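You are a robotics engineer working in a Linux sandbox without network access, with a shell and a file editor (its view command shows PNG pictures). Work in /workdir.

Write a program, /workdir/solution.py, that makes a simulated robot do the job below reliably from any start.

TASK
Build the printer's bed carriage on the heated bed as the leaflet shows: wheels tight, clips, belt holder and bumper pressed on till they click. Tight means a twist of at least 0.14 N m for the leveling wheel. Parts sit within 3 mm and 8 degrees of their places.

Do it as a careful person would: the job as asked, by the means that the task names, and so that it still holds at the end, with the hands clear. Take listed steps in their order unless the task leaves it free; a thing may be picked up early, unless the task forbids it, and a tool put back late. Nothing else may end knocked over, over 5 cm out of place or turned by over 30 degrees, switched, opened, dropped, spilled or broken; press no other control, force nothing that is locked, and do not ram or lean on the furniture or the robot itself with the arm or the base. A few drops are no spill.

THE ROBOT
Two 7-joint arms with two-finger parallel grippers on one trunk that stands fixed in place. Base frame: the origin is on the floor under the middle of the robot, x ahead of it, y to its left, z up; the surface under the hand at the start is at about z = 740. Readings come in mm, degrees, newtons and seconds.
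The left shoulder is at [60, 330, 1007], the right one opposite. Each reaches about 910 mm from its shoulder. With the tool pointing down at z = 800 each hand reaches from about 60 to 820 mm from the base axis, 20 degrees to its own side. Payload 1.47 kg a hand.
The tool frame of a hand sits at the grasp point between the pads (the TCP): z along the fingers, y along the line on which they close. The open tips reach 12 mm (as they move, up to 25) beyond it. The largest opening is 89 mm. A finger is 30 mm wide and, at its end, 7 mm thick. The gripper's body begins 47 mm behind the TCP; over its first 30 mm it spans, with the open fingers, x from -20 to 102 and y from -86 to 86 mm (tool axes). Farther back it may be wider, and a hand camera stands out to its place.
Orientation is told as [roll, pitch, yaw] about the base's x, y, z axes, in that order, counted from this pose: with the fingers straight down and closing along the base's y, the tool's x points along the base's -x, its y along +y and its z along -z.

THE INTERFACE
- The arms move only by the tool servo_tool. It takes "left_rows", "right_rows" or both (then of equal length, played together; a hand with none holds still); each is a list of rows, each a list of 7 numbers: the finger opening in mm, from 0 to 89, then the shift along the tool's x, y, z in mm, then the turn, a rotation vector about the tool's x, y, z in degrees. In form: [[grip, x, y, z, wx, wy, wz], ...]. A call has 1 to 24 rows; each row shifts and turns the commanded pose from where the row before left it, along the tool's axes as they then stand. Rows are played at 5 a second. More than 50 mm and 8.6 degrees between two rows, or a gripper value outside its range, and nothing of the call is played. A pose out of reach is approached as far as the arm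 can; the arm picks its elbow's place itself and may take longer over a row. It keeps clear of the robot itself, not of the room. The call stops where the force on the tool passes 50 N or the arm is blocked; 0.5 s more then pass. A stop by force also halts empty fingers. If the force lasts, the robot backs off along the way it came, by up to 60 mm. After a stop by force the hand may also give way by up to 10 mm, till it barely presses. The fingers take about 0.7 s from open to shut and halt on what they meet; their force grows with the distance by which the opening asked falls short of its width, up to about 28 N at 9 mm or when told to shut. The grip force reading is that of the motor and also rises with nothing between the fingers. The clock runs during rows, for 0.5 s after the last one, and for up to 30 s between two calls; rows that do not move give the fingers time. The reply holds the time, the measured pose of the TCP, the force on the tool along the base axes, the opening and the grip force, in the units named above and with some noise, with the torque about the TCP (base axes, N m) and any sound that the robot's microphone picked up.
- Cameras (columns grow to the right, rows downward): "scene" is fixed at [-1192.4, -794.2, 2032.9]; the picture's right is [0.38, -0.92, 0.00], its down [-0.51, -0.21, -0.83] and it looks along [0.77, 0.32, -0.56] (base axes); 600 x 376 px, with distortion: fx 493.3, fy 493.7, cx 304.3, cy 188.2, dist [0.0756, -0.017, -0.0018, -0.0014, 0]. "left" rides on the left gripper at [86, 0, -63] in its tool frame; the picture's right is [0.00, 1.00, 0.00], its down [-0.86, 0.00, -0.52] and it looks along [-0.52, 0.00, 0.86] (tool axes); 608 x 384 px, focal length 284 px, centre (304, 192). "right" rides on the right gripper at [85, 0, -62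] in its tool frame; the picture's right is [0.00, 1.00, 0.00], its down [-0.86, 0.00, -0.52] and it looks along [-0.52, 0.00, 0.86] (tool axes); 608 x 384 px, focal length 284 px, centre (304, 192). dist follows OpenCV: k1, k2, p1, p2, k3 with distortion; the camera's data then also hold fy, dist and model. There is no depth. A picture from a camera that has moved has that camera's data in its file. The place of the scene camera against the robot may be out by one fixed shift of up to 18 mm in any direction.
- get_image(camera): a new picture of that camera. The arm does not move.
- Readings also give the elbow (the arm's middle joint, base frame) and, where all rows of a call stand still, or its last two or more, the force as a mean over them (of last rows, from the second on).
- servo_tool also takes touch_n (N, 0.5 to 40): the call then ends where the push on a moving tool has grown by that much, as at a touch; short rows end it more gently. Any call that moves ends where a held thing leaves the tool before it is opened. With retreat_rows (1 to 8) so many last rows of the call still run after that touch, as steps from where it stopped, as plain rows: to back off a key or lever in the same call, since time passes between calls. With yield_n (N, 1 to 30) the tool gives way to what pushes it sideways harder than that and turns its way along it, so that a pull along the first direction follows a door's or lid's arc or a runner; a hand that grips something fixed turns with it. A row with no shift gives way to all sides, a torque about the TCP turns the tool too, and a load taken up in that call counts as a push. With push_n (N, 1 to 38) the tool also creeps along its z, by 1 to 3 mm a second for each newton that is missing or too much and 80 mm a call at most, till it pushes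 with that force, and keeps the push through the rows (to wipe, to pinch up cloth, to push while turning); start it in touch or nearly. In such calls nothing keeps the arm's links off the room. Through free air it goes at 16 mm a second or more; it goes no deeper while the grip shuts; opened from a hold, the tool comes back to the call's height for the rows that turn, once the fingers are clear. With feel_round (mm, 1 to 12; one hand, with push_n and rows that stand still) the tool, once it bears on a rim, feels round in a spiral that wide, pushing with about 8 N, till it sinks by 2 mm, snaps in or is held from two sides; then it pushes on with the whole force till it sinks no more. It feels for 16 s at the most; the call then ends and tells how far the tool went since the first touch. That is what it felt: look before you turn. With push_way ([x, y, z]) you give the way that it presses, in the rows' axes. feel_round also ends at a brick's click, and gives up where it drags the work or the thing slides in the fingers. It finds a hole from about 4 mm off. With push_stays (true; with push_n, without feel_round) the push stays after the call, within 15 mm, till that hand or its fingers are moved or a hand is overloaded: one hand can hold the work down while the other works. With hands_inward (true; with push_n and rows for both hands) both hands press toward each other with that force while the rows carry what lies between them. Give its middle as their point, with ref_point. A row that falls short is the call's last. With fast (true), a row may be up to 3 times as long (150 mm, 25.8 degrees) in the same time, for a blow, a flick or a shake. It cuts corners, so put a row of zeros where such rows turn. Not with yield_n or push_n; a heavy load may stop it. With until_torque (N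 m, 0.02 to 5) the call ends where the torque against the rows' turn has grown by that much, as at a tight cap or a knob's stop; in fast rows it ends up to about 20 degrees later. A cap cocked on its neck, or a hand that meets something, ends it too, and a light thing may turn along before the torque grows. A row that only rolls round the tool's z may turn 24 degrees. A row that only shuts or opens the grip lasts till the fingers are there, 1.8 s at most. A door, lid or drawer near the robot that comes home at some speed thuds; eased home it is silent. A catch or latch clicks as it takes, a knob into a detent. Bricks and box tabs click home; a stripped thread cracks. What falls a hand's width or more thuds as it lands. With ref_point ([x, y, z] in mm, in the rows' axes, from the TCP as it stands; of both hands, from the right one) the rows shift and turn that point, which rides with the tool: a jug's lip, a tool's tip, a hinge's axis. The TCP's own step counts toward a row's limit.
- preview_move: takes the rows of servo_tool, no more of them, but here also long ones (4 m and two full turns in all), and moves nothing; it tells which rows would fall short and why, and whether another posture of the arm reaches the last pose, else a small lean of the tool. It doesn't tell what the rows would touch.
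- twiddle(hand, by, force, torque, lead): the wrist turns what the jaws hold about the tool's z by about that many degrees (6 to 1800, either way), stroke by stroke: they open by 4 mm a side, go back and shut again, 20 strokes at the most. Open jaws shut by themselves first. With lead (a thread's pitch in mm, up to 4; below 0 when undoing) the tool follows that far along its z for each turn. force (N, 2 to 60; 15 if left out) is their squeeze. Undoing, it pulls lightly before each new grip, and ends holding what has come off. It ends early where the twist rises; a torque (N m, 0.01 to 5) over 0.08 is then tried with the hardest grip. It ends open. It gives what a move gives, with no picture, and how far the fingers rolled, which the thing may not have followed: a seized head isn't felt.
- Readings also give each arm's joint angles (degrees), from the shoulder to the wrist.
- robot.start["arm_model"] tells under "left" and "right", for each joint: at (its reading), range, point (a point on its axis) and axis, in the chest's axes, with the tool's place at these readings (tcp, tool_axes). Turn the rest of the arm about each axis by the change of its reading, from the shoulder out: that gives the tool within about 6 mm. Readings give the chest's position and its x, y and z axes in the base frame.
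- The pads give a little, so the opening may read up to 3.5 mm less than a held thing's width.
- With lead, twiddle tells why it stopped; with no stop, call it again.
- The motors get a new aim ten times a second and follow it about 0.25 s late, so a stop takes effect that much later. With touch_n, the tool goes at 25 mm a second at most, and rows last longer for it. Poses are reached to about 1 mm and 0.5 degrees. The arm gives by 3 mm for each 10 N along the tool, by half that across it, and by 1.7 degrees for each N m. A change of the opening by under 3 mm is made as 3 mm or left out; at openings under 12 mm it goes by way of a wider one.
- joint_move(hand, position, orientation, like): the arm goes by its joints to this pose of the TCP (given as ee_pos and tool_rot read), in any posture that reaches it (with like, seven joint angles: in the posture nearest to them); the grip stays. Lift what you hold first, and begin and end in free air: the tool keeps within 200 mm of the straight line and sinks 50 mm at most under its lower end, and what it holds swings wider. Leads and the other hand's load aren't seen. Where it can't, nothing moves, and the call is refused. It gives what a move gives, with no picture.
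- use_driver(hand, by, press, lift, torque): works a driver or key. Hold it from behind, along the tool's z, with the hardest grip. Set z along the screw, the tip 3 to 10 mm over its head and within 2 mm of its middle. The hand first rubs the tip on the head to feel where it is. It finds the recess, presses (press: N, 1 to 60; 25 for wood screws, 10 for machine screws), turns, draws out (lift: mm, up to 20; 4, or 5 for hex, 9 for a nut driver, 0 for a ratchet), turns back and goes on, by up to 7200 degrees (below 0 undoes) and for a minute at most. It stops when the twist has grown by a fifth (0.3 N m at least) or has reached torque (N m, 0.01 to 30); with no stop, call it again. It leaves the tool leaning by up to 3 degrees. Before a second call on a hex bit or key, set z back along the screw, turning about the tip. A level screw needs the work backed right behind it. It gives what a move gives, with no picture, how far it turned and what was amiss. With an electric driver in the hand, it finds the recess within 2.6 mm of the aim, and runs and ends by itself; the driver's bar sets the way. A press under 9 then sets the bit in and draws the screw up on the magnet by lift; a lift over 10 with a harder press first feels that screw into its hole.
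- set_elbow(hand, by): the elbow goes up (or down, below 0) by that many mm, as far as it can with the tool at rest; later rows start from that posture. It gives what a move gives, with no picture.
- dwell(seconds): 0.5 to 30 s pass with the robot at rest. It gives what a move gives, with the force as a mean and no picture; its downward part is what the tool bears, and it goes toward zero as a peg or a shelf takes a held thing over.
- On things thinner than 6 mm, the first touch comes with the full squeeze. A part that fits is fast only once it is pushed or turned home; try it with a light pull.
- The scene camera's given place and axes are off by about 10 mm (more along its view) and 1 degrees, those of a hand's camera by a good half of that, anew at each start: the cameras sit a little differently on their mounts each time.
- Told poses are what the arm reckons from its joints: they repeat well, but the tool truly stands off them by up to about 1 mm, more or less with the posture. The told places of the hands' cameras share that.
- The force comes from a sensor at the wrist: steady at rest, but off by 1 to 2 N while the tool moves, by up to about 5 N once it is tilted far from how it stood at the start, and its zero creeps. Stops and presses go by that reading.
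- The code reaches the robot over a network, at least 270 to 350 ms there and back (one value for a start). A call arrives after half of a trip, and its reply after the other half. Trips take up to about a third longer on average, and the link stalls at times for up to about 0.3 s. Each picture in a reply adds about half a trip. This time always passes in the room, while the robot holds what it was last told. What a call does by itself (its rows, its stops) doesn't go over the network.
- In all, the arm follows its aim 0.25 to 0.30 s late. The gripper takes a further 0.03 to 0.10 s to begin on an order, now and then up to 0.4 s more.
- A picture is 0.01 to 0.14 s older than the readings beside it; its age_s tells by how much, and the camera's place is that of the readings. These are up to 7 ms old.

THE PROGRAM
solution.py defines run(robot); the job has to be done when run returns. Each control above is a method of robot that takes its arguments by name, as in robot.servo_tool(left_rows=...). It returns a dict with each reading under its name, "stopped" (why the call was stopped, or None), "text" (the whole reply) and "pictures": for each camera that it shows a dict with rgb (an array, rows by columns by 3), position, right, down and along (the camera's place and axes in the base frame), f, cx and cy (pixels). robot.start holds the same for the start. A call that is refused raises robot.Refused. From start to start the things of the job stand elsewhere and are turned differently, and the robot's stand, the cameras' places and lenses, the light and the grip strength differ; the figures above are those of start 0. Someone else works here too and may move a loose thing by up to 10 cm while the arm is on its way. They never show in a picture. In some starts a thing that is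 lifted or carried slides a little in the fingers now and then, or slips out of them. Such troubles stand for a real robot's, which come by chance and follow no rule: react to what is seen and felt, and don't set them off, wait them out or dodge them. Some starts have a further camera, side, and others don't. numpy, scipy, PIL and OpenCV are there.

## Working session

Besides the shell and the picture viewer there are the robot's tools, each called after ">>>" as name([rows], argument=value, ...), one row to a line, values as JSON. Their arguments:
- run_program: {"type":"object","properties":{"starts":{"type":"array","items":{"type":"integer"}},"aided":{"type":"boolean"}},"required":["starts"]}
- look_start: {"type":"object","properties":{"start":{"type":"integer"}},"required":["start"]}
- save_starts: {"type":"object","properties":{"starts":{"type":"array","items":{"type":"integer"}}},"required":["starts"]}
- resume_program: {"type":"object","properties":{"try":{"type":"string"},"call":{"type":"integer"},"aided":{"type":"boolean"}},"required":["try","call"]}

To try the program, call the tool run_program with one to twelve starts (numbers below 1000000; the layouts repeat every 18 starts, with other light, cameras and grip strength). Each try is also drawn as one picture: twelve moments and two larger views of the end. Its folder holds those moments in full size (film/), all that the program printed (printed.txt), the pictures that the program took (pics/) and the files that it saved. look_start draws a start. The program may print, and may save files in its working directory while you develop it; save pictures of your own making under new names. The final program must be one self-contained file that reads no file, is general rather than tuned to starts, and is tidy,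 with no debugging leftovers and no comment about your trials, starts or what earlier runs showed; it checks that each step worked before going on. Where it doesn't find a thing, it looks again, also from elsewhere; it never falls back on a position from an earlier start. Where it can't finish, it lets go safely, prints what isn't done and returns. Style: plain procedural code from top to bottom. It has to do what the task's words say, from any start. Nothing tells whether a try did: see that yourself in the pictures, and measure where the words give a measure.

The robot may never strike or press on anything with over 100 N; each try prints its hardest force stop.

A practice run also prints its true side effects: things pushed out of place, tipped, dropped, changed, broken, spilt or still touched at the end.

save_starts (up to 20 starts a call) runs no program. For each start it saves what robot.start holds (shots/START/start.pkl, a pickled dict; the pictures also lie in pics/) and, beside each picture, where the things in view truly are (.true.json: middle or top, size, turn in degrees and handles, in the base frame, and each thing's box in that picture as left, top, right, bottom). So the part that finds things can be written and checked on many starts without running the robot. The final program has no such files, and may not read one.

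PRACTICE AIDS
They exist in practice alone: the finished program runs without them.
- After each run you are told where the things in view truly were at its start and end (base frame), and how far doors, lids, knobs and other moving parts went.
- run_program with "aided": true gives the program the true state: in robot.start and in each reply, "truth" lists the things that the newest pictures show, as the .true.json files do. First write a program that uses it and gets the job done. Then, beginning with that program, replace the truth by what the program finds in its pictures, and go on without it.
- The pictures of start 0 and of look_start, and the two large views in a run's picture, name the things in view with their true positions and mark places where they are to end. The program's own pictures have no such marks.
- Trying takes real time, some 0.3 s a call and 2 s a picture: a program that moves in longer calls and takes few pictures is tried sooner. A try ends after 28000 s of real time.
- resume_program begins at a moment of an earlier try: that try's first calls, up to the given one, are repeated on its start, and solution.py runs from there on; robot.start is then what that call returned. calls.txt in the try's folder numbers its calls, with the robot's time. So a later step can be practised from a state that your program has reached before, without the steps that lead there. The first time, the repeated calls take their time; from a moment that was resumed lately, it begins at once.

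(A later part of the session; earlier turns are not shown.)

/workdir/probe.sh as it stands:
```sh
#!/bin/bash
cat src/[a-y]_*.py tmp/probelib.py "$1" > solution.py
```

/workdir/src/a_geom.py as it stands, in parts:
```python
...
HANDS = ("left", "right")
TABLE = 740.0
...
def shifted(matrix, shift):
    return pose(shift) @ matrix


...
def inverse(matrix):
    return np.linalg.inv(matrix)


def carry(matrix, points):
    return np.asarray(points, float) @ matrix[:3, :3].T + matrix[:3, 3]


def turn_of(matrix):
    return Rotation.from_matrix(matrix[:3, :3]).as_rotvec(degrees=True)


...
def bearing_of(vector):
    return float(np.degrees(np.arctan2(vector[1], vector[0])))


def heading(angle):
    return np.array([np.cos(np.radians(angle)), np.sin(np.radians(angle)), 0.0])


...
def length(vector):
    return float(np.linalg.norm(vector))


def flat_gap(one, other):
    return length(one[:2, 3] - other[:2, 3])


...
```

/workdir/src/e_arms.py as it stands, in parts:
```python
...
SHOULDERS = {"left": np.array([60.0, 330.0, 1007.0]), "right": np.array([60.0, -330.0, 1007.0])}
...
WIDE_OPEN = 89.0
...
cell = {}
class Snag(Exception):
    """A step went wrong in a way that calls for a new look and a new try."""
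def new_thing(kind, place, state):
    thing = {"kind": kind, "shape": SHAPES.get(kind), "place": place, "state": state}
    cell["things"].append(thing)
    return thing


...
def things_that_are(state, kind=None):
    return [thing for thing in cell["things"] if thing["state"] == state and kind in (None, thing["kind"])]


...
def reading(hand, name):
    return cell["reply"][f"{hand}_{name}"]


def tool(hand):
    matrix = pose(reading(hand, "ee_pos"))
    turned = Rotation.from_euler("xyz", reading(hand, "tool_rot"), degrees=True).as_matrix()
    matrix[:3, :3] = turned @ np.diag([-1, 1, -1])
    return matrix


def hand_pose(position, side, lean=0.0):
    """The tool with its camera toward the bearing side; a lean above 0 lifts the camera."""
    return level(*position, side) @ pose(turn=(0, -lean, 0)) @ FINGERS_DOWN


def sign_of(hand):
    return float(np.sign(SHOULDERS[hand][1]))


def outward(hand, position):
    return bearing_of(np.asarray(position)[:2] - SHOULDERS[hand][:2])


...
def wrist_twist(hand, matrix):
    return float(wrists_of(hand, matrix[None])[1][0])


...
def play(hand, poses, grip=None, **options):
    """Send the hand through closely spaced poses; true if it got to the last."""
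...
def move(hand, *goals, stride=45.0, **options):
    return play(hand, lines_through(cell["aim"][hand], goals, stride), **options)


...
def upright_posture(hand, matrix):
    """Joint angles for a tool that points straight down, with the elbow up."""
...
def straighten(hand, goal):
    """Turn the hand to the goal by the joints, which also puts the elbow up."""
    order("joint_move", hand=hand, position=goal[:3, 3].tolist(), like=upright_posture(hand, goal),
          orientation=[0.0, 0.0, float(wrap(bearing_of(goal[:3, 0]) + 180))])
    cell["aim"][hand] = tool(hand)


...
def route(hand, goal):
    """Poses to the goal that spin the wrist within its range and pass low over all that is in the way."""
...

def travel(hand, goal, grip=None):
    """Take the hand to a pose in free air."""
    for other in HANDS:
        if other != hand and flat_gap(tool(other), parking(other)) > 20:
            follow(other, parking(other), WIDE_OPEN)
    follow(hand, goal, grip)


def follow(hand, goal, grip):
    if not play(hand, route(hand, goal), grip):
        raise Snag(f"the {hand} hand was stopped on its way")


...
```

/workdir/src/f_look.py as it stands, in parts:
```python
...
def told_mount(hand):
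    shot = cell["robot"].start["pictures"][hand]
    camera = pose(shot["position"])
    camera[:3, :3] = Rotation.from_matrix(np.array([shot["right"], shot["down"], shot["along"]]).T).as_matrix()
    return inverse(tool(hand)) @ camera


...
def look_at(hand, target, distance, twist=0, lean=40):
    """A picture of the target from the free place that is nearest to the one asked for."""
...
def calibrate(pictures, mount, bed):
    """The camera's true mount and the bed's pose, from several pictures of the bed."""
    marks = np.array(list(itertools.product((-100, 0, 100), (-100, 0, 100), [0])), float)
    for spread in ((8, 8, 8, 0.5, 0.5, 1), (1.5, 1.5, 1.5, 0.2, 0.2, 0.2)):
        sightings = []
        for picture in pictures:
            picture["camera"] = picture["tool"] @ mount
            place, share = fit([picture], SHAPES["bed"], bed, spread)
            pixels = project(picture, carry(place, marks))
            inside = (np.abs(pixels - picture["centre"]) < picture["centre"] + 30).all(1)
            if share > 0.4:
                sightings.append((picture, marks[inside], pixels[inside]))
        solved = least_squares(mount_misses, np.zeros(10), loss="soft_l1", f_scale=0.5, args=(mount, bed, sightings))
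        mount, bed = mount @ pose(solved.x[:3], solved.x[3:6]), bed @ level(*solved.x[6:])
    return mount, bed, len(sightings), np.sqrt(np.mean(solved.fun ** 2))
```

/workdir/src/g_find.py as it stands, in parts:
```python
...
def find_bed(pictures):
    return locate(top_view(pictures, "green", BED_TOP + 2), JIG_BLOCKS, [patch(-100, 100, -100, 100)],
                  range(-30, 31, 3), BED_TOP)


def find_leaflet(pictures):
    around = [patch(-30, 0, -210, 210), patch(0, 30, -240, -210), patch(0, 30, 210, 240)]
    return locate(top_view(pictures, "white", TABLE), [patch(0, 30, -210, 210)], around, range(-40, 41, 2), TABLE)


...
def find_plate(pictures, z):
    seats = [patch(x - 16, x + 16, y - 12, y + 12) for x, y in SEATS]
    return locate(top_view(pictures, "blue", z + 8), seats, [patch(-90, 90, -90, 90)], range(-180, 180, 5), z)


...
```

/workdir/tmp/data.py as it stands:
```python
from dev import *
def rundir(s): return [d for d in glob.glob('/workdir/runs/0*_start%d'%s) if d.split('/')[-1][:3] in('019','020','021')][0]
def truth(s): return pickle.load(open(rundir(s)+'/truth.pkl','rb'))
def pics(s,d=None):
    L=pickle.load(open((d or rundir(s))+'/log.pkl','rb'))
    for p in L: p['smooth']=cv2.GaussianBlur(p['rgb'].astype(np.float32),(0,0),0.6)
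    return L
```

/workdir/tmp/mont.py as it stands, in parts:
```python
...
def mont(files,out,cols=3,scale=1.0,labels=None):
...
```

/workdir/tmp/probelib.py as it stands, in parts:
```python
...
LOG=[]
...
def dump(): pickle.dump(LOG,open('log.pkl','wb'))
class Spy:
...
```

```bash
cd /workdir/tmp && cat > v8.py <<'E'
from data import *
for s in (18,21,27):
    L=pics(s,'/workdir/runs/023_start%d'%s)
    for h in HANDS:
        P=[p for p in L if p['hand']==h];m=inverse(P[0]['tool'])@P[0]['camera'];bed=P[0]['bed']
        for name,sub in (('5',P[1:6]),('7',P[1:8]),('8',P[:8]),('10',P)):
            m2,b,n,rms=calibrate(sub,m,bed);print(s,h,name,m2[:3,3],turn_of(m2),b[:3,3],'%.2f'%bearing_of(b[:3,0]),n,'%.2f'%rms)
L=pics(27,'/workdir/runs/023_start27')
mont([p['rgb'][:,:,::-1].copy() for p in L],'a.png',5,0.62)
E
python v8.py
```

```text
18 left 5 [ 90.21  -1.44 -71.18] [-24.2  -24.94  88.02] [442.45  -0.5  748.93] -0.36 5 0.18
18 left 7 [ 90.62  -2.06 -71.03] [-24.3  -24.96  87.59] [442.67  -0.36 749.  ] 0.07 7 0.27
18 left 8 [ 90.44  -1.82 -71.13] [-24.23 -24.96  87.63] [442.64  -0.38 748.98] 0.03 8 0.28
18 left 10 [ 90.49  -2.06 -71.09] [-24.28 -24.93  87.63] [442.64  -0.38 748.96] 0.02 10 0.55
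18 right 5 [ 85.9    6.89 -65.9 ] [-25.49 -24.82  87.23] [441.79   0.22 748.99] 0.17 5 0.17
18 right 7 [ 86.2    7.02 -65.7 ] [-25.55 -24.92  87.26] [441.85   0.2  748.99] 0.13 7 0.25
18 right 8 [ 86.19   7.13 -65.69] [-25.54 -24.93  87.33] [441.87   0.18 748.98] 0.07 8 0.29
18 right 10 [ 86.19   7.09 -65.71] [-25.55 -24.92  87.33] [441.88   0.18 748.99] 0.06 10 0.30
21 left 5 [ 84.17   1.31 -55.53] [-24.03 -24.6   87.53] [641.87  99.69 749.  ] -0.13 5 0.17
21 left 7 [ 84.07   1.12 -55.53] [-24.01 -24.57  87.38] [641.92  99.76 748.97] 0.01 7 0.16
21 left 8 [ 84.06   1.14 -55.51] [-24.01 -24.57  87.39] [641.91  99.76 748.96] 0.01 8 0.16
21 left 10 [ 84.08   1.07 -55.49] [-24.04 -24.55  87.43] [641.89  99.74 748.94] -0.04 10 0.34
21 right 5 [ 87.19  -1.12 -68.06] [-24.19 -24.25  87.4 ] [641.6  100.16 749.05] 0.06 5 0.18
21 right 7 [ 86.6   -1.87 -68.35] [-24.21 -23.99  87.39] [641.53 100.19 749.03] 0.08 7 0.33
21 right 8 [ 86.19  -0.62 -68.57] [-23.94 -24.11  87.59] [641.6  100.13 749.09] -0.07 8 0.49
21 right 10 [ 86.31  -0.55 -68.54] [-23.96 -24.14  87.62] [641.62 100.12 749.1 ] -0.10 10 0.59
27 left 5 [ 82.45   4.15 -65.79] [-24.41 -25.01  87.88] [642.29 149.52 749.01] -0.05 5 0.17
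27 left 7 [ 82.53   3.91 -65.82] [-24.48 -24.97  87.95] [642.28 149.5  749.04] -0.12 7 0.17
27 left 8 [ 82.64   4.07 -65.82] [-24.48 -25.03  87.94] [642.29 149.49 749.06] -0.11 8 0.17
27 left 10 [ 82.8    3.82 -65.74] [-24.55 -25.01  87.94] [642.28 149.48 749.03] -0.13 10 0.43
27 right 5 [ 90.04   3.14 -72.12] [-24.32 -23.63  86.81] [642.54 149.71 748.95] 0.84 5 0.20
27 right 7 [ 90.22   3.98 -71.96] [-24.41 -23.71  87.62] [642.86 149.5  748.92] 0.04 7 0.23
27 right 8 [ 90.12   3.59 -72.1 ] [-24.47 -23.61  87.7 ] [642.92 149.52 748.93] -0.04 8 0.26
27 right 10 [ 89.93   3.66 -72.2 ] [-24.41 -23.59  87.67] [642.89 149.53 748.93] 0.00 10 0.45
```

View /workdir/tmp/a.png

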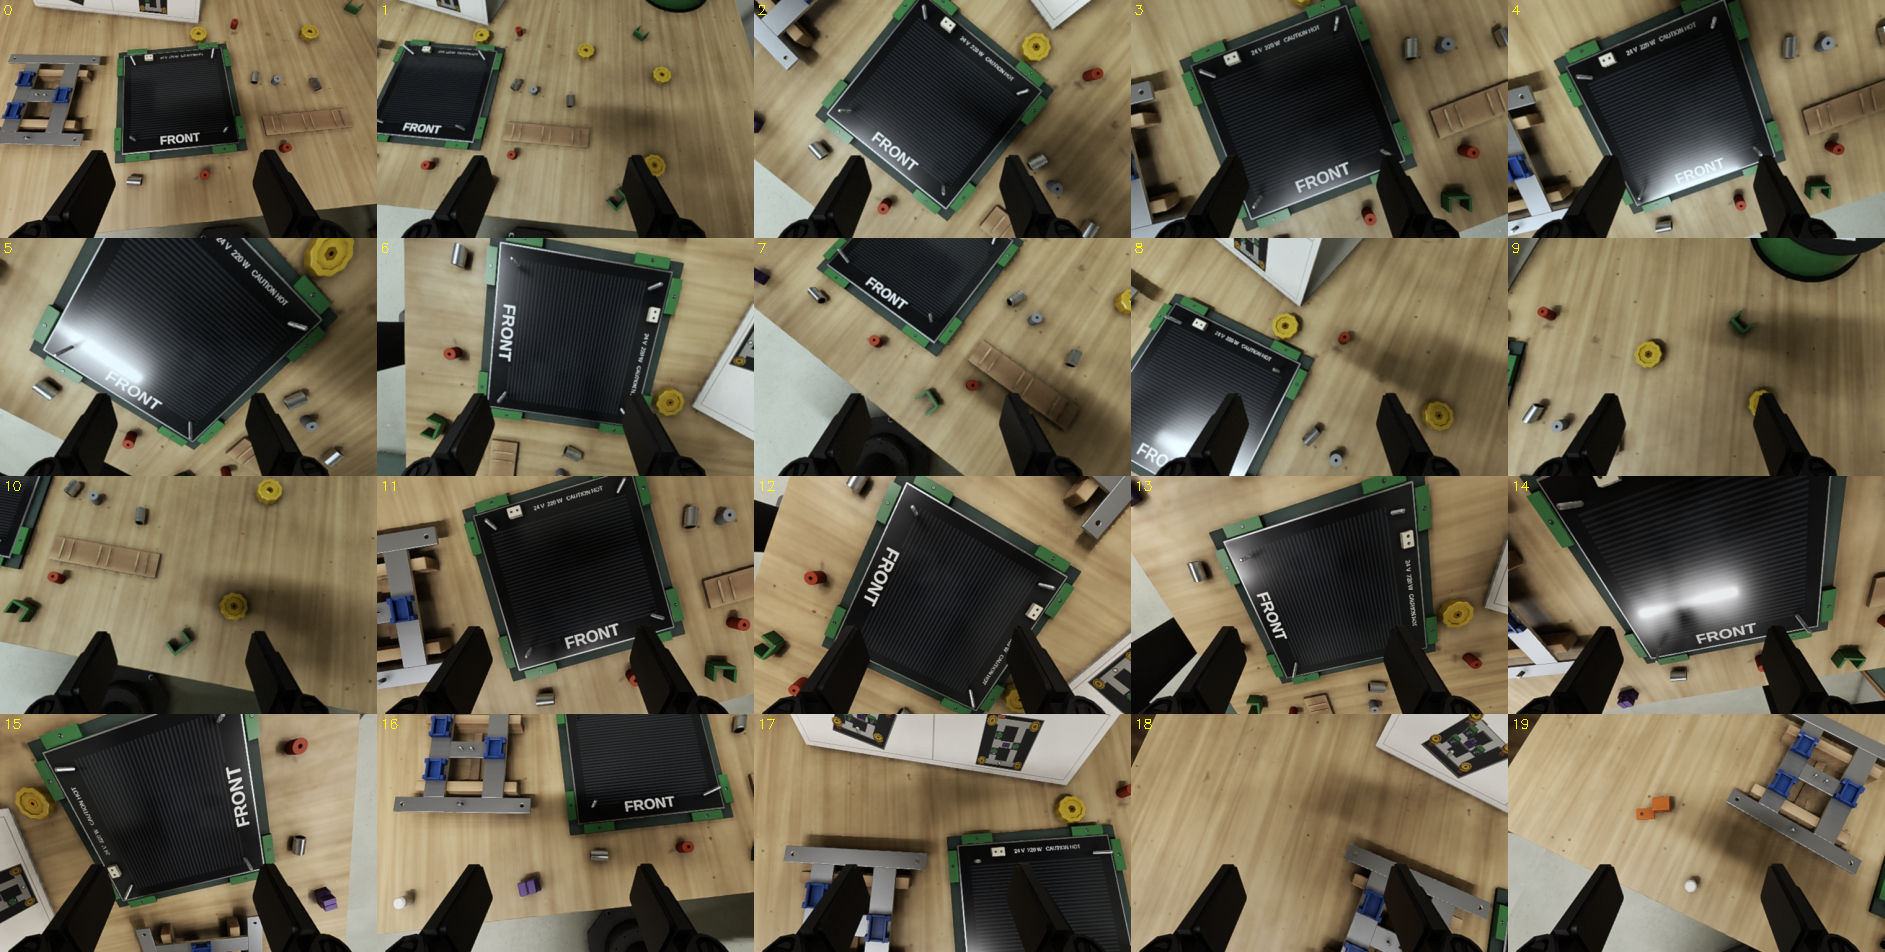

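```bash
cd /workdir && python - <<'E'
s=open('src/e_arms.py').read()
i=s.index('def travel(hand')
s=s[:i]+'''def follow(hand, goal, grip=None):
    if not play(hand, route(hand, goal), grip):
        raise Snag(f"the {hand} hand was stopped on its way")


def waypoint(hand, matrix):
    """An upright pose near this one, high, within easy reach and well short of the leaflet."""
    spot = np.array([*matrix[:2, 3], np.clip(matrix[2, 3], 900, 1000)])
    for leaflet in things_that_are("fixed", "leaflet"):
        spot -= max(0, carry(inverse(leaflet["place"]), spot)[0] + 90) * leaflet["place"][:3, 0]
    away = outward(hand, spot)
    spot[:2] = (SHOULDERS[hand] + np.clip(length((spot - SHOULDERS[hand])[:2]), 280, 600) * heading(away))[:2]
    return hand_pose(spot, away + np.clip(wrist_twist(hand, matrix), -150, 150))


def go_empty(hand, goal, grip):
    """Take an empty hand to a pose; on a long way, or if the elbow has wandered, by the joints."""
    misfit = np.abs(np.array(reading(hand, "joint angles")) - upright_posture(hand, waypoint(hand, goal)))
    if misfit[[0, 2]].max() > 45 or misfit[6] > 120:
        follow(hand, waypoint(hand, cell["aim"][hand]))
        straighten(hand, waypoint(hand, goal))
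    follow(hand, goal, grip)


def parking(hand):
    return hand_pose((300, sign_of(hand) * 560, 1000), sign_of(hand) * 45)


def park(hand):
    if flat_gap(tool(hand), parking(hand)) > 20:
        go_empty(hand, parking(hand), WIDE_OPEN)


def travel(hand, goal, grip):
    """Take an empty hand to a pose in free air, with the other one out of its way."""
    park(HANDS[hand == "left"])
    go_empty(hand, goal, grip)
'''
open('src/e_arms.py','w').write(s)
s=open('src/f_look.py').read()
s=s.replace("for spread in ((8, 8, 8, 0.5, 0.5, 1), (1.5, 1.5, 1.5, 0.2, 0.2, 0.2)):","for spread in ((8, 8, 8, 0.5, 0.5, 1), (2, 2, 2, 0.3, 0.3, 0.4), (1, 1, 1, 0.2, 0.2, 0.2)):")
open('src/f_look.py','w').write(s)
E
cat > tmp/p11.py <<'E'
def run(robot):
    cell.update(robot=Spy(robot),reply=robot.start,things=[],held=None)
    cell.update(aim={h:tool(h) for h in HANDS},grip={h:WIDE_OPEN for h in HANDS},mount={h:told_mount(h) for h in HANDS})
    for h in HANDS:
        move(h,shifted(tool(h),parking(h)[:3,3]-tool(h)[:3,3]));straighten(h,parking(h))
    W={h:look_at(h,(600,sign_of(h)*130,TABLE),360,sign_of(h)*20,50) for h in HANDS}
    bed=new_thing('bed',find_bed(W.values())[1],'fixed');lf=new_thing('leaflet',find_leaflet(W.values())[1],'fixed');new_thing('plate',find_plate(W.values(),764)[1],'loose')
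    for h in HANDS[::-1]:
        s=sign_of(h);C=[W[h]];b=bed['place']
        for d,tw,le in((240,0,35),(220,120*s,25),(190,30*s,0),(230,-90*s,15)):
            C.append(look_at(h,carry(b,(-20,20*s,0)),d,tw,le));LOG[-1]['tag']='cal'
        for dx,dy in((-120,130),(130,130),(130,390),(-120,390)):
            C.append(look_at(h,carry(b,(dx,s*dy,-9)),270));LOG[-1]['tag']='survey'
        m,b,n,rms=calibrate(C[:7],cell['mount'][h],b);print(h,b[:3,3],'%.2f'%bearing_of(b[:3,0]),n,'%.2f'%rms)
        cell['mount'][h]=m;bed['place']=b
    for p in LOG: p['camera']=p['tool']@cell['mount'][p['hand']];p['bed']=bed['place']
    LOG[0]['truth']+=robot.start['truth']
    dump()
E
./probe.sh tmp/p11.py && python -c "import solution"
```

```text
(no output)
```

>>> run_program(starts=[18,19,20,21,22,23,24,25,26], aided=true)

```text
start 18: the program ran to its end; ended at 139 s after 56 calls; force stops 0; side effects: none; picture: runs/024_start18/film.png
truly, at the start (base frame, mm): terminal cover middle [263.0, -34.0, 748.0], turned -152.0 degrees; short spacer middle [501.0, -194.0, 747.0], turned -107.0 degrees; tall spacer middle [427.0, -281.0, 749.0], turned -71.0 degrees; tall spacer middle [644.0, -305.0, 749.0], turned 82.0 degrees; tall spacer middle [308.0, -241.0, 749.0], turned -38.0 degrees; carriage plate middle [410.0, 240.0, 770.0], turned -92.0 degrees; linear bearing middle [285.0, -374.0, 747.0], turned 37.0 degrees; linear bearing middle [275.0, -180.0, 747.0], turned -79.0 degrees; linear bearing middle [584.0, -239.0, 747.0], turned -135.0 degrees; leveling wheel middle [539.0, -310.0, 747.0], turned 106.0 degrees; leveling wheel middle [392.0, -393.0, 747.0], turned 126.0 degrees; leveling wheel middle [527.0, -381.0, 747.0], turned 21.0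 degrees; leveling wheel middle [405.0, -501.0, 747.0], turned -169.0 degrees; bearing clip middle [270.0, 158.0, 748.0], turned -13.0 degrees; bearing clip middle [279.0, -108.0, 748.0], turned 129.0 degrees; bearing clip middle [519.0, -257.0, 748.0], turned -179.0 degrees
truly, at the end (base frame, mm): terminal cover middle [263.0, -34.0, 748.0], turned -152.0 degrees; short spacer middle [501.0, -194.0, 747.0], turned -107.0 degrees; tall spacer middle [427.0, -281.0, 749.0], turned -71.0 degrees; tall spacer middle [644.0, -305.0, 749.0], turned 82.0 degrees; tall spacer middle [308.0, -241.0, 749.0], turned -38.0 degrees; carriage plate middle [410.0, 240.0, 770.0], turned -92.0 degrees; linear bearing middle [285.0, -374.0, 747.0], turned 37.0 degrees; linear bearing middle [275.0, -180.0, 747.0], turned -79.0 degrees; linear bearing middle [584.0, -239.0, 747.0], turned -135.0 degrees; leveling wheel middle [539.0, -310.0, 747.0], turned 106.0 degrees; leveling wheel middle [392.0, -393.0, 747.0], turned 126.0 degrees; leveling wheel middle [527.0, -381.0, 747.0], turned 21.0 degrees; leveling wheel middle [405.0, -501.0, 747.0], turned -169.0 degrees; bearing clip middle [270.0, 158.0, 748.0], turned -13.0 degrees; bearing clip middle [279.0, -108.0, 748.0], turned 129.0 degrees; bearing clip middle [519.0, -257.0, 748.0], turned -179.0 degrees
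right [441.77   0.11 749.04] 0.01 7 0.21
left [442.42  -0.14 748.86] 0.05 7 0.29

start 19: the program ran to its end; ended at 132 s after 56 calls; force stops 0; side effects: none; picture: runs/024_start19/film.png
truly, at the start (base frame, mm): terminal cover middle [344.0, -149.0, 748.0], turned -96.0 degrees; short spacer middle [485.0, -263.0, 747.0], turned -151.0 degrees; tall spacer middle [673.0, -202.0, 749.0], turned -178.0 degrees; tall spacer middle [467.0, -302.0, 749.0], turned -14.0 degrees; tall spacer middle [540.0, -277.0, 749.0], turned -144.0 degrees; carriage plate middle [567.0, 227.0, 770.0], turned -92.0 degrees; linear bearing middle [357.0, -328.0, 747.0], turned 46.0 degrees; linear bearing middle [713.0, -360.0, 747.0], turned -109.0 degrees; linear bearing middle [554.0, -328.0, 747.0], turned -23.0 degrees; leveling wheel middle [578.0, -560.0, 747.0], turned -148.0 degrees; leveling wheel middle [437.0, -442.0, 747.0], turned -40.0 degrees; leveling wheel middle [599.0, -454.0, 747.0], turned 27.0 degrees; leveling wheel middle [327.0, -459.0, 747.0], turned 11.0 degrees; bearing clip middle [332.0, -212.0, 748.0], turned -75.0 degrees; bearing clip middle [602.0, -240.0, 748.0], turned -150.0 degrees; bearing clip middle [338.0, -281.0, 748.0], turned -151.0 degrees
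truly, at the end (base frame, mm): terminal cover middle [344.0, -149.0, 748.0], turned -96.0 degrees; short spacer middle [485.0, -263.0, 747.0], turned -151.0 degrees; tall spacer middle [673.0, -202.0, 749.0], turned -178.0 degrees; tall spacer middle [467.0, -302.0, 749.0], turned -14.0 degrees; tall spacer middle [540.0, -277.0, 749.0], turned -144.0 degrees; carriage plate middle [567.0, 227.0, 770.0], turned -92.0 degrees; linear bearing middle [357.0, -328.0, 747.0], turned 46.0 degrees; linear bearing middle [713.0, -360.0, 747.0], turned -109.0 degrees; linear bearing middle [554.0, -328.0, 747.0], turned -23.0 degrees; leveling wheel middle [578.0, -560.0, 747.0], turned -148.0 degrees; leveling wheel middle [437.0, -442.0, 747.0], turned -40.0 degrees; leveling wheel middle [599.0, -454.0, 747.0], turned 27.0 degrees; leveling wheel middle [327.0, -459.0, 747.0], turned 11.0 degrees; bearing clip middle [332.0, -212.0, 748.0], turned -75.0 degrees; bearing clip middle [602.0, -240.0, 748.0], turned -150.0 degrees; bearing clip middle [338.0, -281.0, 748.0], turned -151.0 degrees
right [491.45 -49.8  748.89] 0.04 7 0.17
left [491.81 -49.92 748.95] 0.06 7 0.26

start 20: the program ran to its end; ended at 142 s after 56 calls; force stops 0; side effects: none; picture: runs/024_start20/film.png
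truly, at the start (base frame, mm): terminal cover middle [428.0, 174.0, 748.0], turned -157.0 degrees; short spacer middle [433.0, -181.0, 747.0], turned -42.0 degrees; tall spacer middle [727.0, -226.0, 749.0], turned 102.0 degrees; tall spacer middle [679.0, -238.0, 749.0], turned 18.0 degrees; tall spacer middle [800.0, -430.0, 749.0], turned -149.0 degrees; carriage plate middle [658.0, 246.0, 770.0], turned -107.0 degrees; linear bearing middle [768.0, -124.0, 747.0], turned 63.0 degrees; linear bearing middle [650.0, -360.0, 747.0], turned -67.0 degrees; linear bearing middle [581.0, -372.0, 747.0], turned -160.0 degrees; leveling wheel middle [385.0, -171.0, 747.0], turned -89.0 degrees; leveling wheel middle [703.0, -501.0, 747.0], turned 141.0 degrees; leveling wheel middle [642.0, -421.0, 747.0], turned 122.0 degrees; leveling wheel middle [789.0, -231.0, 747.0], turned 136.0 degrees; bearing clip middle [432.0, -451.0, 748.0], turned 117.0 degrees; bearing clip middle [431.0, -258.0, 748.0], turned -54.0 degrees; bearing clip middle [526.0, -523.0, 748.0], turned 12.0 degrees
truly, at the end (base frame, mm): terminal cover middle [428.0, 174.0, 748.0], turned -157.0 degrees; short spacer middle [433.0, -181.0, 747.0], turned -42.0 degrees; tall spacer middle [727.0, -226.0, 749.0], turned 102.0 degrees; tall spacer middle [679.0, -238.0, 749.0], turned 18.0 degrees; tall spacer middle [800.0, -430.0, 749.0], turned -149.0 degrees; carriage plate middle [658.0, 246.0, 770.0], turned -107.0 degrees; linear bearing middle [768.0, -124.0, 747.0], turned 63.0 degrees; linear bearing middle [650.0, -360.0, 747.0], turned -67.0 degrees; linear bearing middle [581.0, -372.0, 747.0], turned -160.0 degrees; leveling wheel middle [385.0, -171.0, 747.0], turned -89.0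 degrees; leveling wheel middle [703.0, -501.0, 747.0], turned 141.0 degrees; leveling wheel middle [642.0, -421.0, 747.0], turned 122.0 degrees; leveling wheel middle [789.0, -231.0, 747.0], turned 136.0 degrees; bearing clip middle [432.0, -451.0, 748.0], turned 117.0 degrees; bearing clip middle [431.0, -258.0, 748.0], turned -54.0 degrees; bearing clip middle [526.0, -523.0, 748.0], turned 12.0 degrees
right [592.64 -51.09 748.88] -0.20 7 0.19
left [591.46 -49.11 748.95] 0.03 7 0.23

start 21: the program ran to its end; ended at 135 s after 54 calls; force stops 0; side effects: none; picture: runs/024_start21/film.png
truly, at the start (base frame, mm): terminal cover middle [533.0, 404.0, 748.0], turned -12.0 degrees; short spacer middle [762.0, -407.0, 747.0], turned 150.0 degrees; tall spacer middle [444.0, 52.0, 749.0], turned -143.0 degrees; tall spacer middle [808.0, -366.0, 749.0], turned 98.0 degrees; tall spacer middle [702.0, -89.0, 749.0], turned -14.0 degrees; carriage plate middle [696.0, 352.0, 770.0], turned -105.0 degrees; linear bearing middle [430.0, 177.0, 747.0], turned -49.0 degrees; linear bearing middle [773.0, -84.0, 747.0], turned 49.0 degrees; linear bearing middle [463.0, 120.0, 747.0], turned -86.0 degrees; leveling wheel middle [445.0, -236.0, 747.0], turned 53.0 degrees; leveling wheel middle [647.0, -106.0, 747.0], turned 110.0 degrees; leveling wheel middle [648.0, -184.0, 747.0], turned 39.0 degrees; leveling wheel middle [688.0, -259.0, 747.0], turned -53.0 degrees; bearing clip middle [476.0, -70.0, 748.0], turned -43.0 degrees; bearing clip middle [745.0, -134.0, 748.0], turned -57.0 degrees; bearing clip middle [543.0, -371.0, 748.0], turned 135.0 degrees
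truly, at the end (base frame, mm): terminal cover middle [533.0, 404.0, 748.0], turned -12.0 degrees; short spacer middle [762.0, -407.0, 747.0], turned 150.0 degrees; tall spacer middle [444.0, 52.0, 749.0], turned -143.0 degrees; tall spacer middle [808.0, -366.0, 749.0], turned 98.0 degrees; tall spacer middle [702.0, -89.0, 749.0], turned -14.0 degrees; carriage plate middle [696.0, 352.0, 770.0], turned -105.0 degrees; linear bearing middle [430.0, 177.0, 747.0], turned -49.0 degrees; linear bearing middle [773.0, -84.0, 747.0], turned 49.0 degrees; linear bearing middle [463.0, 120.0, 747.0], turned -86.0 degrees; leveling wheel middle [445.0, -236.0, 747.0], turned 53.0 degrees; leveling wheel middle [647.0, -106.0, 747.0], turned 110.0 degrees; leveling wheel middle [648.0, -184.0, 747.0], turned 39.0 degrees; leveling wheel middle [688.0, -259.0, 747.0], turned -53.0 degrees; bearing clip middle [476.0, -70.0, 748.0], turned -43.0 degrees; bearing clip middle [745.0, -134.0, 748.0], turned -57.0 degrees; bearing clip middle [543.0, -371.0, 748.0], turned 135.0 degrees
right [641.16  99.3  748.88] 0.08 7 0.22
left [641.94 100.01 749.  ] 0.07 7 0.27

start 22: the program ran to its end; ended at 138 s after 56 calls; force stops 0; side effects: none; picture: runs/024_start22/film.png
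truly, at the start (base frame, mm): terminal cover middle [384.0, 299.0, 748.0], turned -115.0 degrees; short spacer middle [402.0, -331.0, 747.0], turned -23.0 degrees; tall spacer middle [474.0, -233.0, 749.0], turned -97.0 degrees; tall spacer middle [572.0, -119.0, 749.0], turned -141.0 degrees; tall spacer middle [301.0, 23.0, 749.0], turned 97.0 degrees; carriage plate middle [533.0, 343.0, 770.0], turned -88.0 degrees; linear bearing middle [550.0, -196.0, 747.0], turned 79.0 degrees; linear bearing middle [484.0, -96.0, 747.0], turned 52.0 degrees; linear bearing middle [627.0, -184.0, 747.0], turned -123.0 degrees; leveling wheel middle [633.0, -101.0, 747.0], turned -89.0 degrees; leveling wheel middle [491.0, -172.0, 747.0], turned 129.0 degrees; leveling wheel middle [475.0, -315.0, 747.0], turned 22.0 degrees; leveling wheel middle [336.0, -238.0, 747.0], turned 142.0 degrees; bearing clip middle [317.0, 271.0, 748.0], turned -19.0 degrees; bearing clip middle [328.0, -63.0, 748.0], turned -121.0 degrees; bearing clip middle [304.0, 134.0, 748.0], turned -13.0 degrees
truly, at the end (base frame, mm): terminal cover middle [384.0, 299.0, 748.0], turned -115.0 degrees; short spacer middle [402.0, -331.0, 747.0], turned -23.0 degrees; tall spacer middle [474.0, -233.0, 749.0], turned -97.0 degrees; tall spacer middle [572.0, -119.0, 749.0], turned -141.0 degrees; tall spacer middle [301.0, 23.0, 749.0], turned 97.0 degrees; carriage plate middle [533.0, 343.0, 770.0], turned -88.0 degrees; linear bearing middle [550.0, -196.0, 747.0], turned 79.0 degrees; linear bearing middle [484.0, -96.0, 747.0], turned 52.0 degrees; linear bearing middle [627.0, -184.0, 747.0], turned -123.0 degrees; leveling wheel middle [633.0, -101.0, 747.0], turned -89.0 degrees; leveling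 wheel middle [491.0, -172.0, 747.0], turned 129.0 degrees; leveling wheel middle [475.0, -315.0, 747.0], turned 22.0 degrees; leveling wheel middle [336.0, -238.0, 747.0], turned 142.0 degrees; bearing clip middle [317.0, 271.0, 748.0], turned -19.0 degrees; bearing clip middle [328.0, -63.0, 748.0], turned -121.0 degrees; bearing clip middle [304.0, 134.0, 748.0], turned -13.0 degrees
right [492.69  99.   748.87] -0.14 7 0.31
left [492.92  99.46 749.04] 0.13 7 0.37

start 23: the program ran to its end; ended at 134 s after 56 calls; force stops 0; side effects: none; picture: runs/024_start23/film.png
truly, at the start (base frame, mm): terminal cover middle [306.0, 411.0, 748.0], turned -39.0 degrees; short spacer middle [617.0, -231.0, 747.0], turned -125.0 degrees; tall spacer middle [284.0, -284.0, 749.0], turned -116.0 degrees; tall spacer middle [409.0, -121.0, 749.0], turned -174.0 degrees; tall spacer middle [294.0, -74.0, 749.0], turned -125.0 degrees; carriage plate middle [474.0, 394.0, 770.0], turned -72.0 degrees; linear bearing middle [485.0, -256.0, 747.0], turned -31.0 degrees; linear bearing middle [579.0, -124.0, 747.0], turned -94.0 degrees; linear bearing middle [532.0, -141.0, 747.0], turned -128.0 degrees; leveling wheel middle [475.0, -108.0, 747.0], turned -126.0 degrees; leveling wheel middle [608.0, -1.0, 747.0], turned -172.0 degrees; leveling wheel middle [324.0, -351.0, 747.0], turned 89.0 degrees; leveling wheel middle [451.0, -419.0, 747.0], turned -130.0 degrees; bearing clip middle [521.0, -196.0, 748.0], turned -117.0 degrees; bearing clip middle [288.0, -131.0, 748.0], turned -66.0 degrees; bearing clip middle [261.0, -198.0, 748.0], turned -93.0 degrees
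truly, at the end (base frame, mm): terminal cover middle [306.0, 411.0, 748.0], turned -39.0 degrees; short spacer middle [617.0, -231.0, 747.0], turned -125.0 degrees; tall spacer middle [284.0, -284.0, 749.0], turned -116.0 degrees; tall spacer middle [409.0, -121.0, 749.0], turned -174.0 degrees; tall spacer middle [294.0, -74.0, 749.0], turned -125.0 degrees; carriage plate middle [474.0, 394.0, 770.0], turned -72.0 degrees; linear bearing middle [485.0, -256.0, 747.0], turned -31.0 degrees; linear bearing middle [579.0, -124.0, 747.0], turned -94.0 degrees; linear bearing middle [532.0, -141.0, 747.0], turned -128.0 degrees; leveling wheel middle [475.0, -108.0, 747.0], turned -126.0 degrees; leveling wheel middle [608.0, -1.0, 747.0], turned -172.0 degrees; leveling wheel middle [324.0, -351.0, 747.0], turned 89.0 degrees; leveling wheel middle [451.0, -419.0, 747.0], turned -130.0 degrees; bearing clip middle [521.0, -196.0, 748.0], turned -117.0 degrees; bearing clip middle [288.0, -131.0, 748.0], turned -66.0 degrees; bearing clip middle [261.0, -198.0, 748.0], turned -93.0 degrees
right [442.13 100.53 749.17] -0.03 7 0.37
left [442.46 100.2  748.74] 0.08 7 0.20

start 24: the program ran to its end; ended at 138 s after 54 calls; force stops 0; side effects: none; picture: runs/024_start24/film.png
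truly, at the start (base frame, mm): terminal cover middle [375.0, 216.0, 748.0], turned 99.0 degrees; short spacer middle [548.0, -274.0, 747.0], turned -148.0 degrees; tall spacer middle [622.0, -93.0, 749.0], turned 177.0 degrees; tall spacer middle [477.0, -229.0, 749.0], turned 55.0 degrees; tall spacer middle [397.0, -5.0, 749.0], turned -115.0 degrees; carriage plate middle [604.0, 437.0, 770.0], turned -68.0 degrees; linear bearing middle [393.0, -143.0, 747.0], turned -94.0 degrees; linear bearing middle [447.0, -273.0, 747.0], turned 103.0 degrees; linear bearing middle [658.0, -154.0, 747.0], turned 104.0 degrees; leveling wheel middle [363.0, 57.0, 747.0], turned 86.0 degrees; leveling wheel middle [625.0, -26.0, 747.0], turned -176.0 degrees; leveling wheel middle [547.0, -83.0, 747.0], turned 120.0 degrees; leveling wheel middle [756.0, -297.0, 747.0], turned -106.0 degrees; bearing clip middle [434.0, -228.0, 748.0], turned -4.0 degrees; bearing clip middle [600.0, -281.0, 748.0], turned -109.0 degrees; bearing clip middle [653.0, -211.0, 748.0], turned -161.0 degrees
truly, at the end (base frame, mm): terminal cover middle [375.0, 216.0, 748.0], turned 99.0 degrees; short spacer middle [548.0, -274.0, 747.0], turned -148.0 degrees; tall spacer middle [622.0, -93.0, 749.0], turned 177.0 degrees; tall spacer middle [477.0, -229.0, 749.0], turned 55.0 degrees; tall spacer middle [397.0, -5.0, 749.0], turned -115.0 degrees; carriage plate middle [604.0, 437.0, 770.0], turned -68.0 degrees; linear bearing middle [393.0, -143.0, 747.0], turned -94.0 degrees; linear bearing middle [447.0, -273.0, 747.0], turned 103.0 degrees; linear bearing middle [658.0, -154.0, 747.0], turned 104.0 degrees; leveling wheel middle [363.0, 57.0, 747.0], turned 86.0 degrees; leveling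 wheel middle [625.0, -26.0, 747.0], turned -176.0 degrees; leveling wheel middle [547.0, -83.0, 747.0], turned 120.0 degrees; leveling wheel middle [756.0, -297.0, 747.0], turned -106.0 degrees; bearing clip middle [434.0, -228.0, 748.0], turned -4.0 degrees; bearing clip middle [600.0, -281.0, 748.0], turned -109.0 degrees; bearing clip middle [653.0, -211.0, 748.0], turned -161.0 degrees
right [541.9  150.27 748.86] 0.10 7 0.62
left [540.74 151.37 747.87] 0.27 7 0.59

start 25: the program ran to its end; ended at 135 s after 56 calls; force stops 0; side effects: none; picture: runs/024_start25/film.png
truly, at the start (base frame, mm): terminal cover middle [257.0, 321.0, 748.0], turned -41.0 degrees; short spacer middle [250.0, 56.0, 747.0], turned -83.0 degrees; tall spacer middle [441.0, -270.0, 749.0], turned 133.0 degrees; tall spacer middle [262.0, -186.0, 749.0], turned -131.0 degrees; tall spacer middle [608.0, -118.0, 749.0], turned -155.0 degrees; carriage plate middle [505.0, 307.0, 770.0], turned -96.0 degrees; linear bearing middle [254.0, -322.0, 747.0], turned 80.0 degrees; linear bearing middle [294.0, -13.0, 747.0], turned 171.0 degrees; linear bearing middle [664.0, -268.0, 747.0], turned 144.0 degrees; leveling wheel middle [424.0, -120.0, 747.0], turned 42.0 degrees; leveling wheel middle [591.0, -291.0, 747.0], turned -22.0 degrees; leveling wheel middle [579.0, -188.0, 747.0], turned 97.0 degrees; leveling wheel middle [516.0, -318.0, 747.0], turned 19.0 degrees; bearing clip middle [546.0, -131.0, 748.0], turned -51.0 degrees; bearing clip middle [466.0, -188.0, 748.0], turned -159.0 degrees; bearing clip middle [292.0, -235.0, 748.0], turned 2.0 degrees
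truly, at the end (base frame, mm): terminal cover middle [257.0, 321.0, 748.0], turned -41.0 degrees; short spacer middle [250.0, 56.0, 747.0], turned -83.0 degrees; tall spacer middle [441.0, -270.0, 749.0], turned 133.0 degrees; tall spacer middle [262.0, -186.0, 749.0], turned -131.0 degrees; tall spacer middle [608.0, -118.0, 749.0], turned -155.0 degrees; carriage plate middle [505.0, 307.0, 770.0], turned -96.0 degrees; linear bearing middle [254.0, -322.0, 747.0], turned 80.0 degrees; linear bearing middle [294.0, -13.0, 747.0], turned 171.0 degrees; linear bearing middle [664.0, -268.0, 747.0], turned 144.0 degrees; leveling wheel middle [424.0, -120.0, 747.0], turned 42.0 degrees; leveling wheel middle [591.0, -291.0, 747.0], turned -22.0 degrees; leveling wheel middle [579.0, -188.0, 747.0], turned 97.0 degrees; leveling wheel middle [516.0, -318.0, 747.0], turned 19.0 degrees; bearing clip middle [546.0, -131.0, 748.0], turned -51.0 degrees; bearing clip middle [466.0, -188.0, 748.0], turned -159.0 degrees; bearing clip middle [292.0, -235.0, 748.0], turned 2.0 degrees
right [442.15  49.55 748.96] 0.00 7 0.20
left [442.24  49.98 749.04] 0.01 7 0.18

start 26: the program ran to its end; ended at 132 s after 54 calls; force stops 0; side effects: none; picture: runs/024_start26/film.png
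truly, at the start (base frame, mm): terminal cover middle [427.0, -181.0, 748.0], turned 155.0 degrees; short spacer middle [617.0, -232.0, 747.0], turned 119.0 degrees; tall spacer middle [477.0, -428.0, 749.0], turned -93.0 degrees; tall spacer middle [392.0, -236.0, 749.0], turned -104.0 degrees; tall spacer middle [757.0, -91.0, 749.0], turned 130.0 degrees; carriage plate middle [661.0, 202.0, 770.0], turned -86.0 degrees; linear bearing middle [388.0, 2.0, 747.0], turned -14.0 degrees; linear bearing middle [605.0, -292.0, 747.0], turned -100.0 degrees; linear bearing middle [713.0, -425.0, 747.0], turned -1.0 degrees; leveling wheel middle [772.0, -168.0, 747.0], turned 115.0 degrees; leveling wheel middle [595.0, -543.0, 747.0], turned -107.0 degrees; leveling wheel middle [426.0, -334.0, 747.0], turned 89.0 degrees; leveling wheel middle [649.0, -466.0, 747.0], turned 75.0 degrees; bearing clip middle [545.0, -443.0, 748.0], turned -57.0 degrees; bearing clip middle [750.0, -321.0, 748.0], turned 26.0 degrees; bearing clip middle [411.0, -105.0, 748.0], turned 8.0 degrees
truly, at the end (base frame, mm): terminal cover middle [427.0, -181.0, 748.0], turned 155.0 degrees; short spacer middle [617.0, -232.0, 747.0], turned 119.0 degrees; tall spacer middle [477.0, -428.0, 749.0], turned -93.0 degrees; tall spacer middle [392.0, -236.0, 749.0], turned -104.0 degrees; tall spacer middle [757.0, -91.0, 749.0], turned 130.0 degrees; carriage plate middle [661.0, 202.0, 770.0], turned -86.0 degrees; linear bearing middle [388.0, 2.0, 747.0], turned -14.0 degrees; linear bearing middle [605.0, -292.0, 747.0], turned -100.0 degrees; linear bearing middle [713.0, -425.0, 747.0], turned -1.0 degrees; leveling wheel middle [772.0, -168.0, 747.0], turned 115.0 degrees;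 leveling wheel middle [595.0, -543.0, 747.0], turned -107.0 degrees; leveling wheel middle [426.0, -334.0, 747.0], turned 89.0 degrees; leveling wheel middle [649.0, -466.0, 747.0], turned 75.0 degrees; bearing clip middle [545.0, -443.0, 748.0], turned -57.0 degrees; bearing clip middle [750.0, -321.0, 748.0], turned 26.0 degrees; bearing clip middle [411.0, -105.0, 748.0], turned 8.0 degrees
right [591.7  -49.83 748.93] 0.06 7 0.18
left [591.8  -50.25 748.93] 0.03 7 0.30
```

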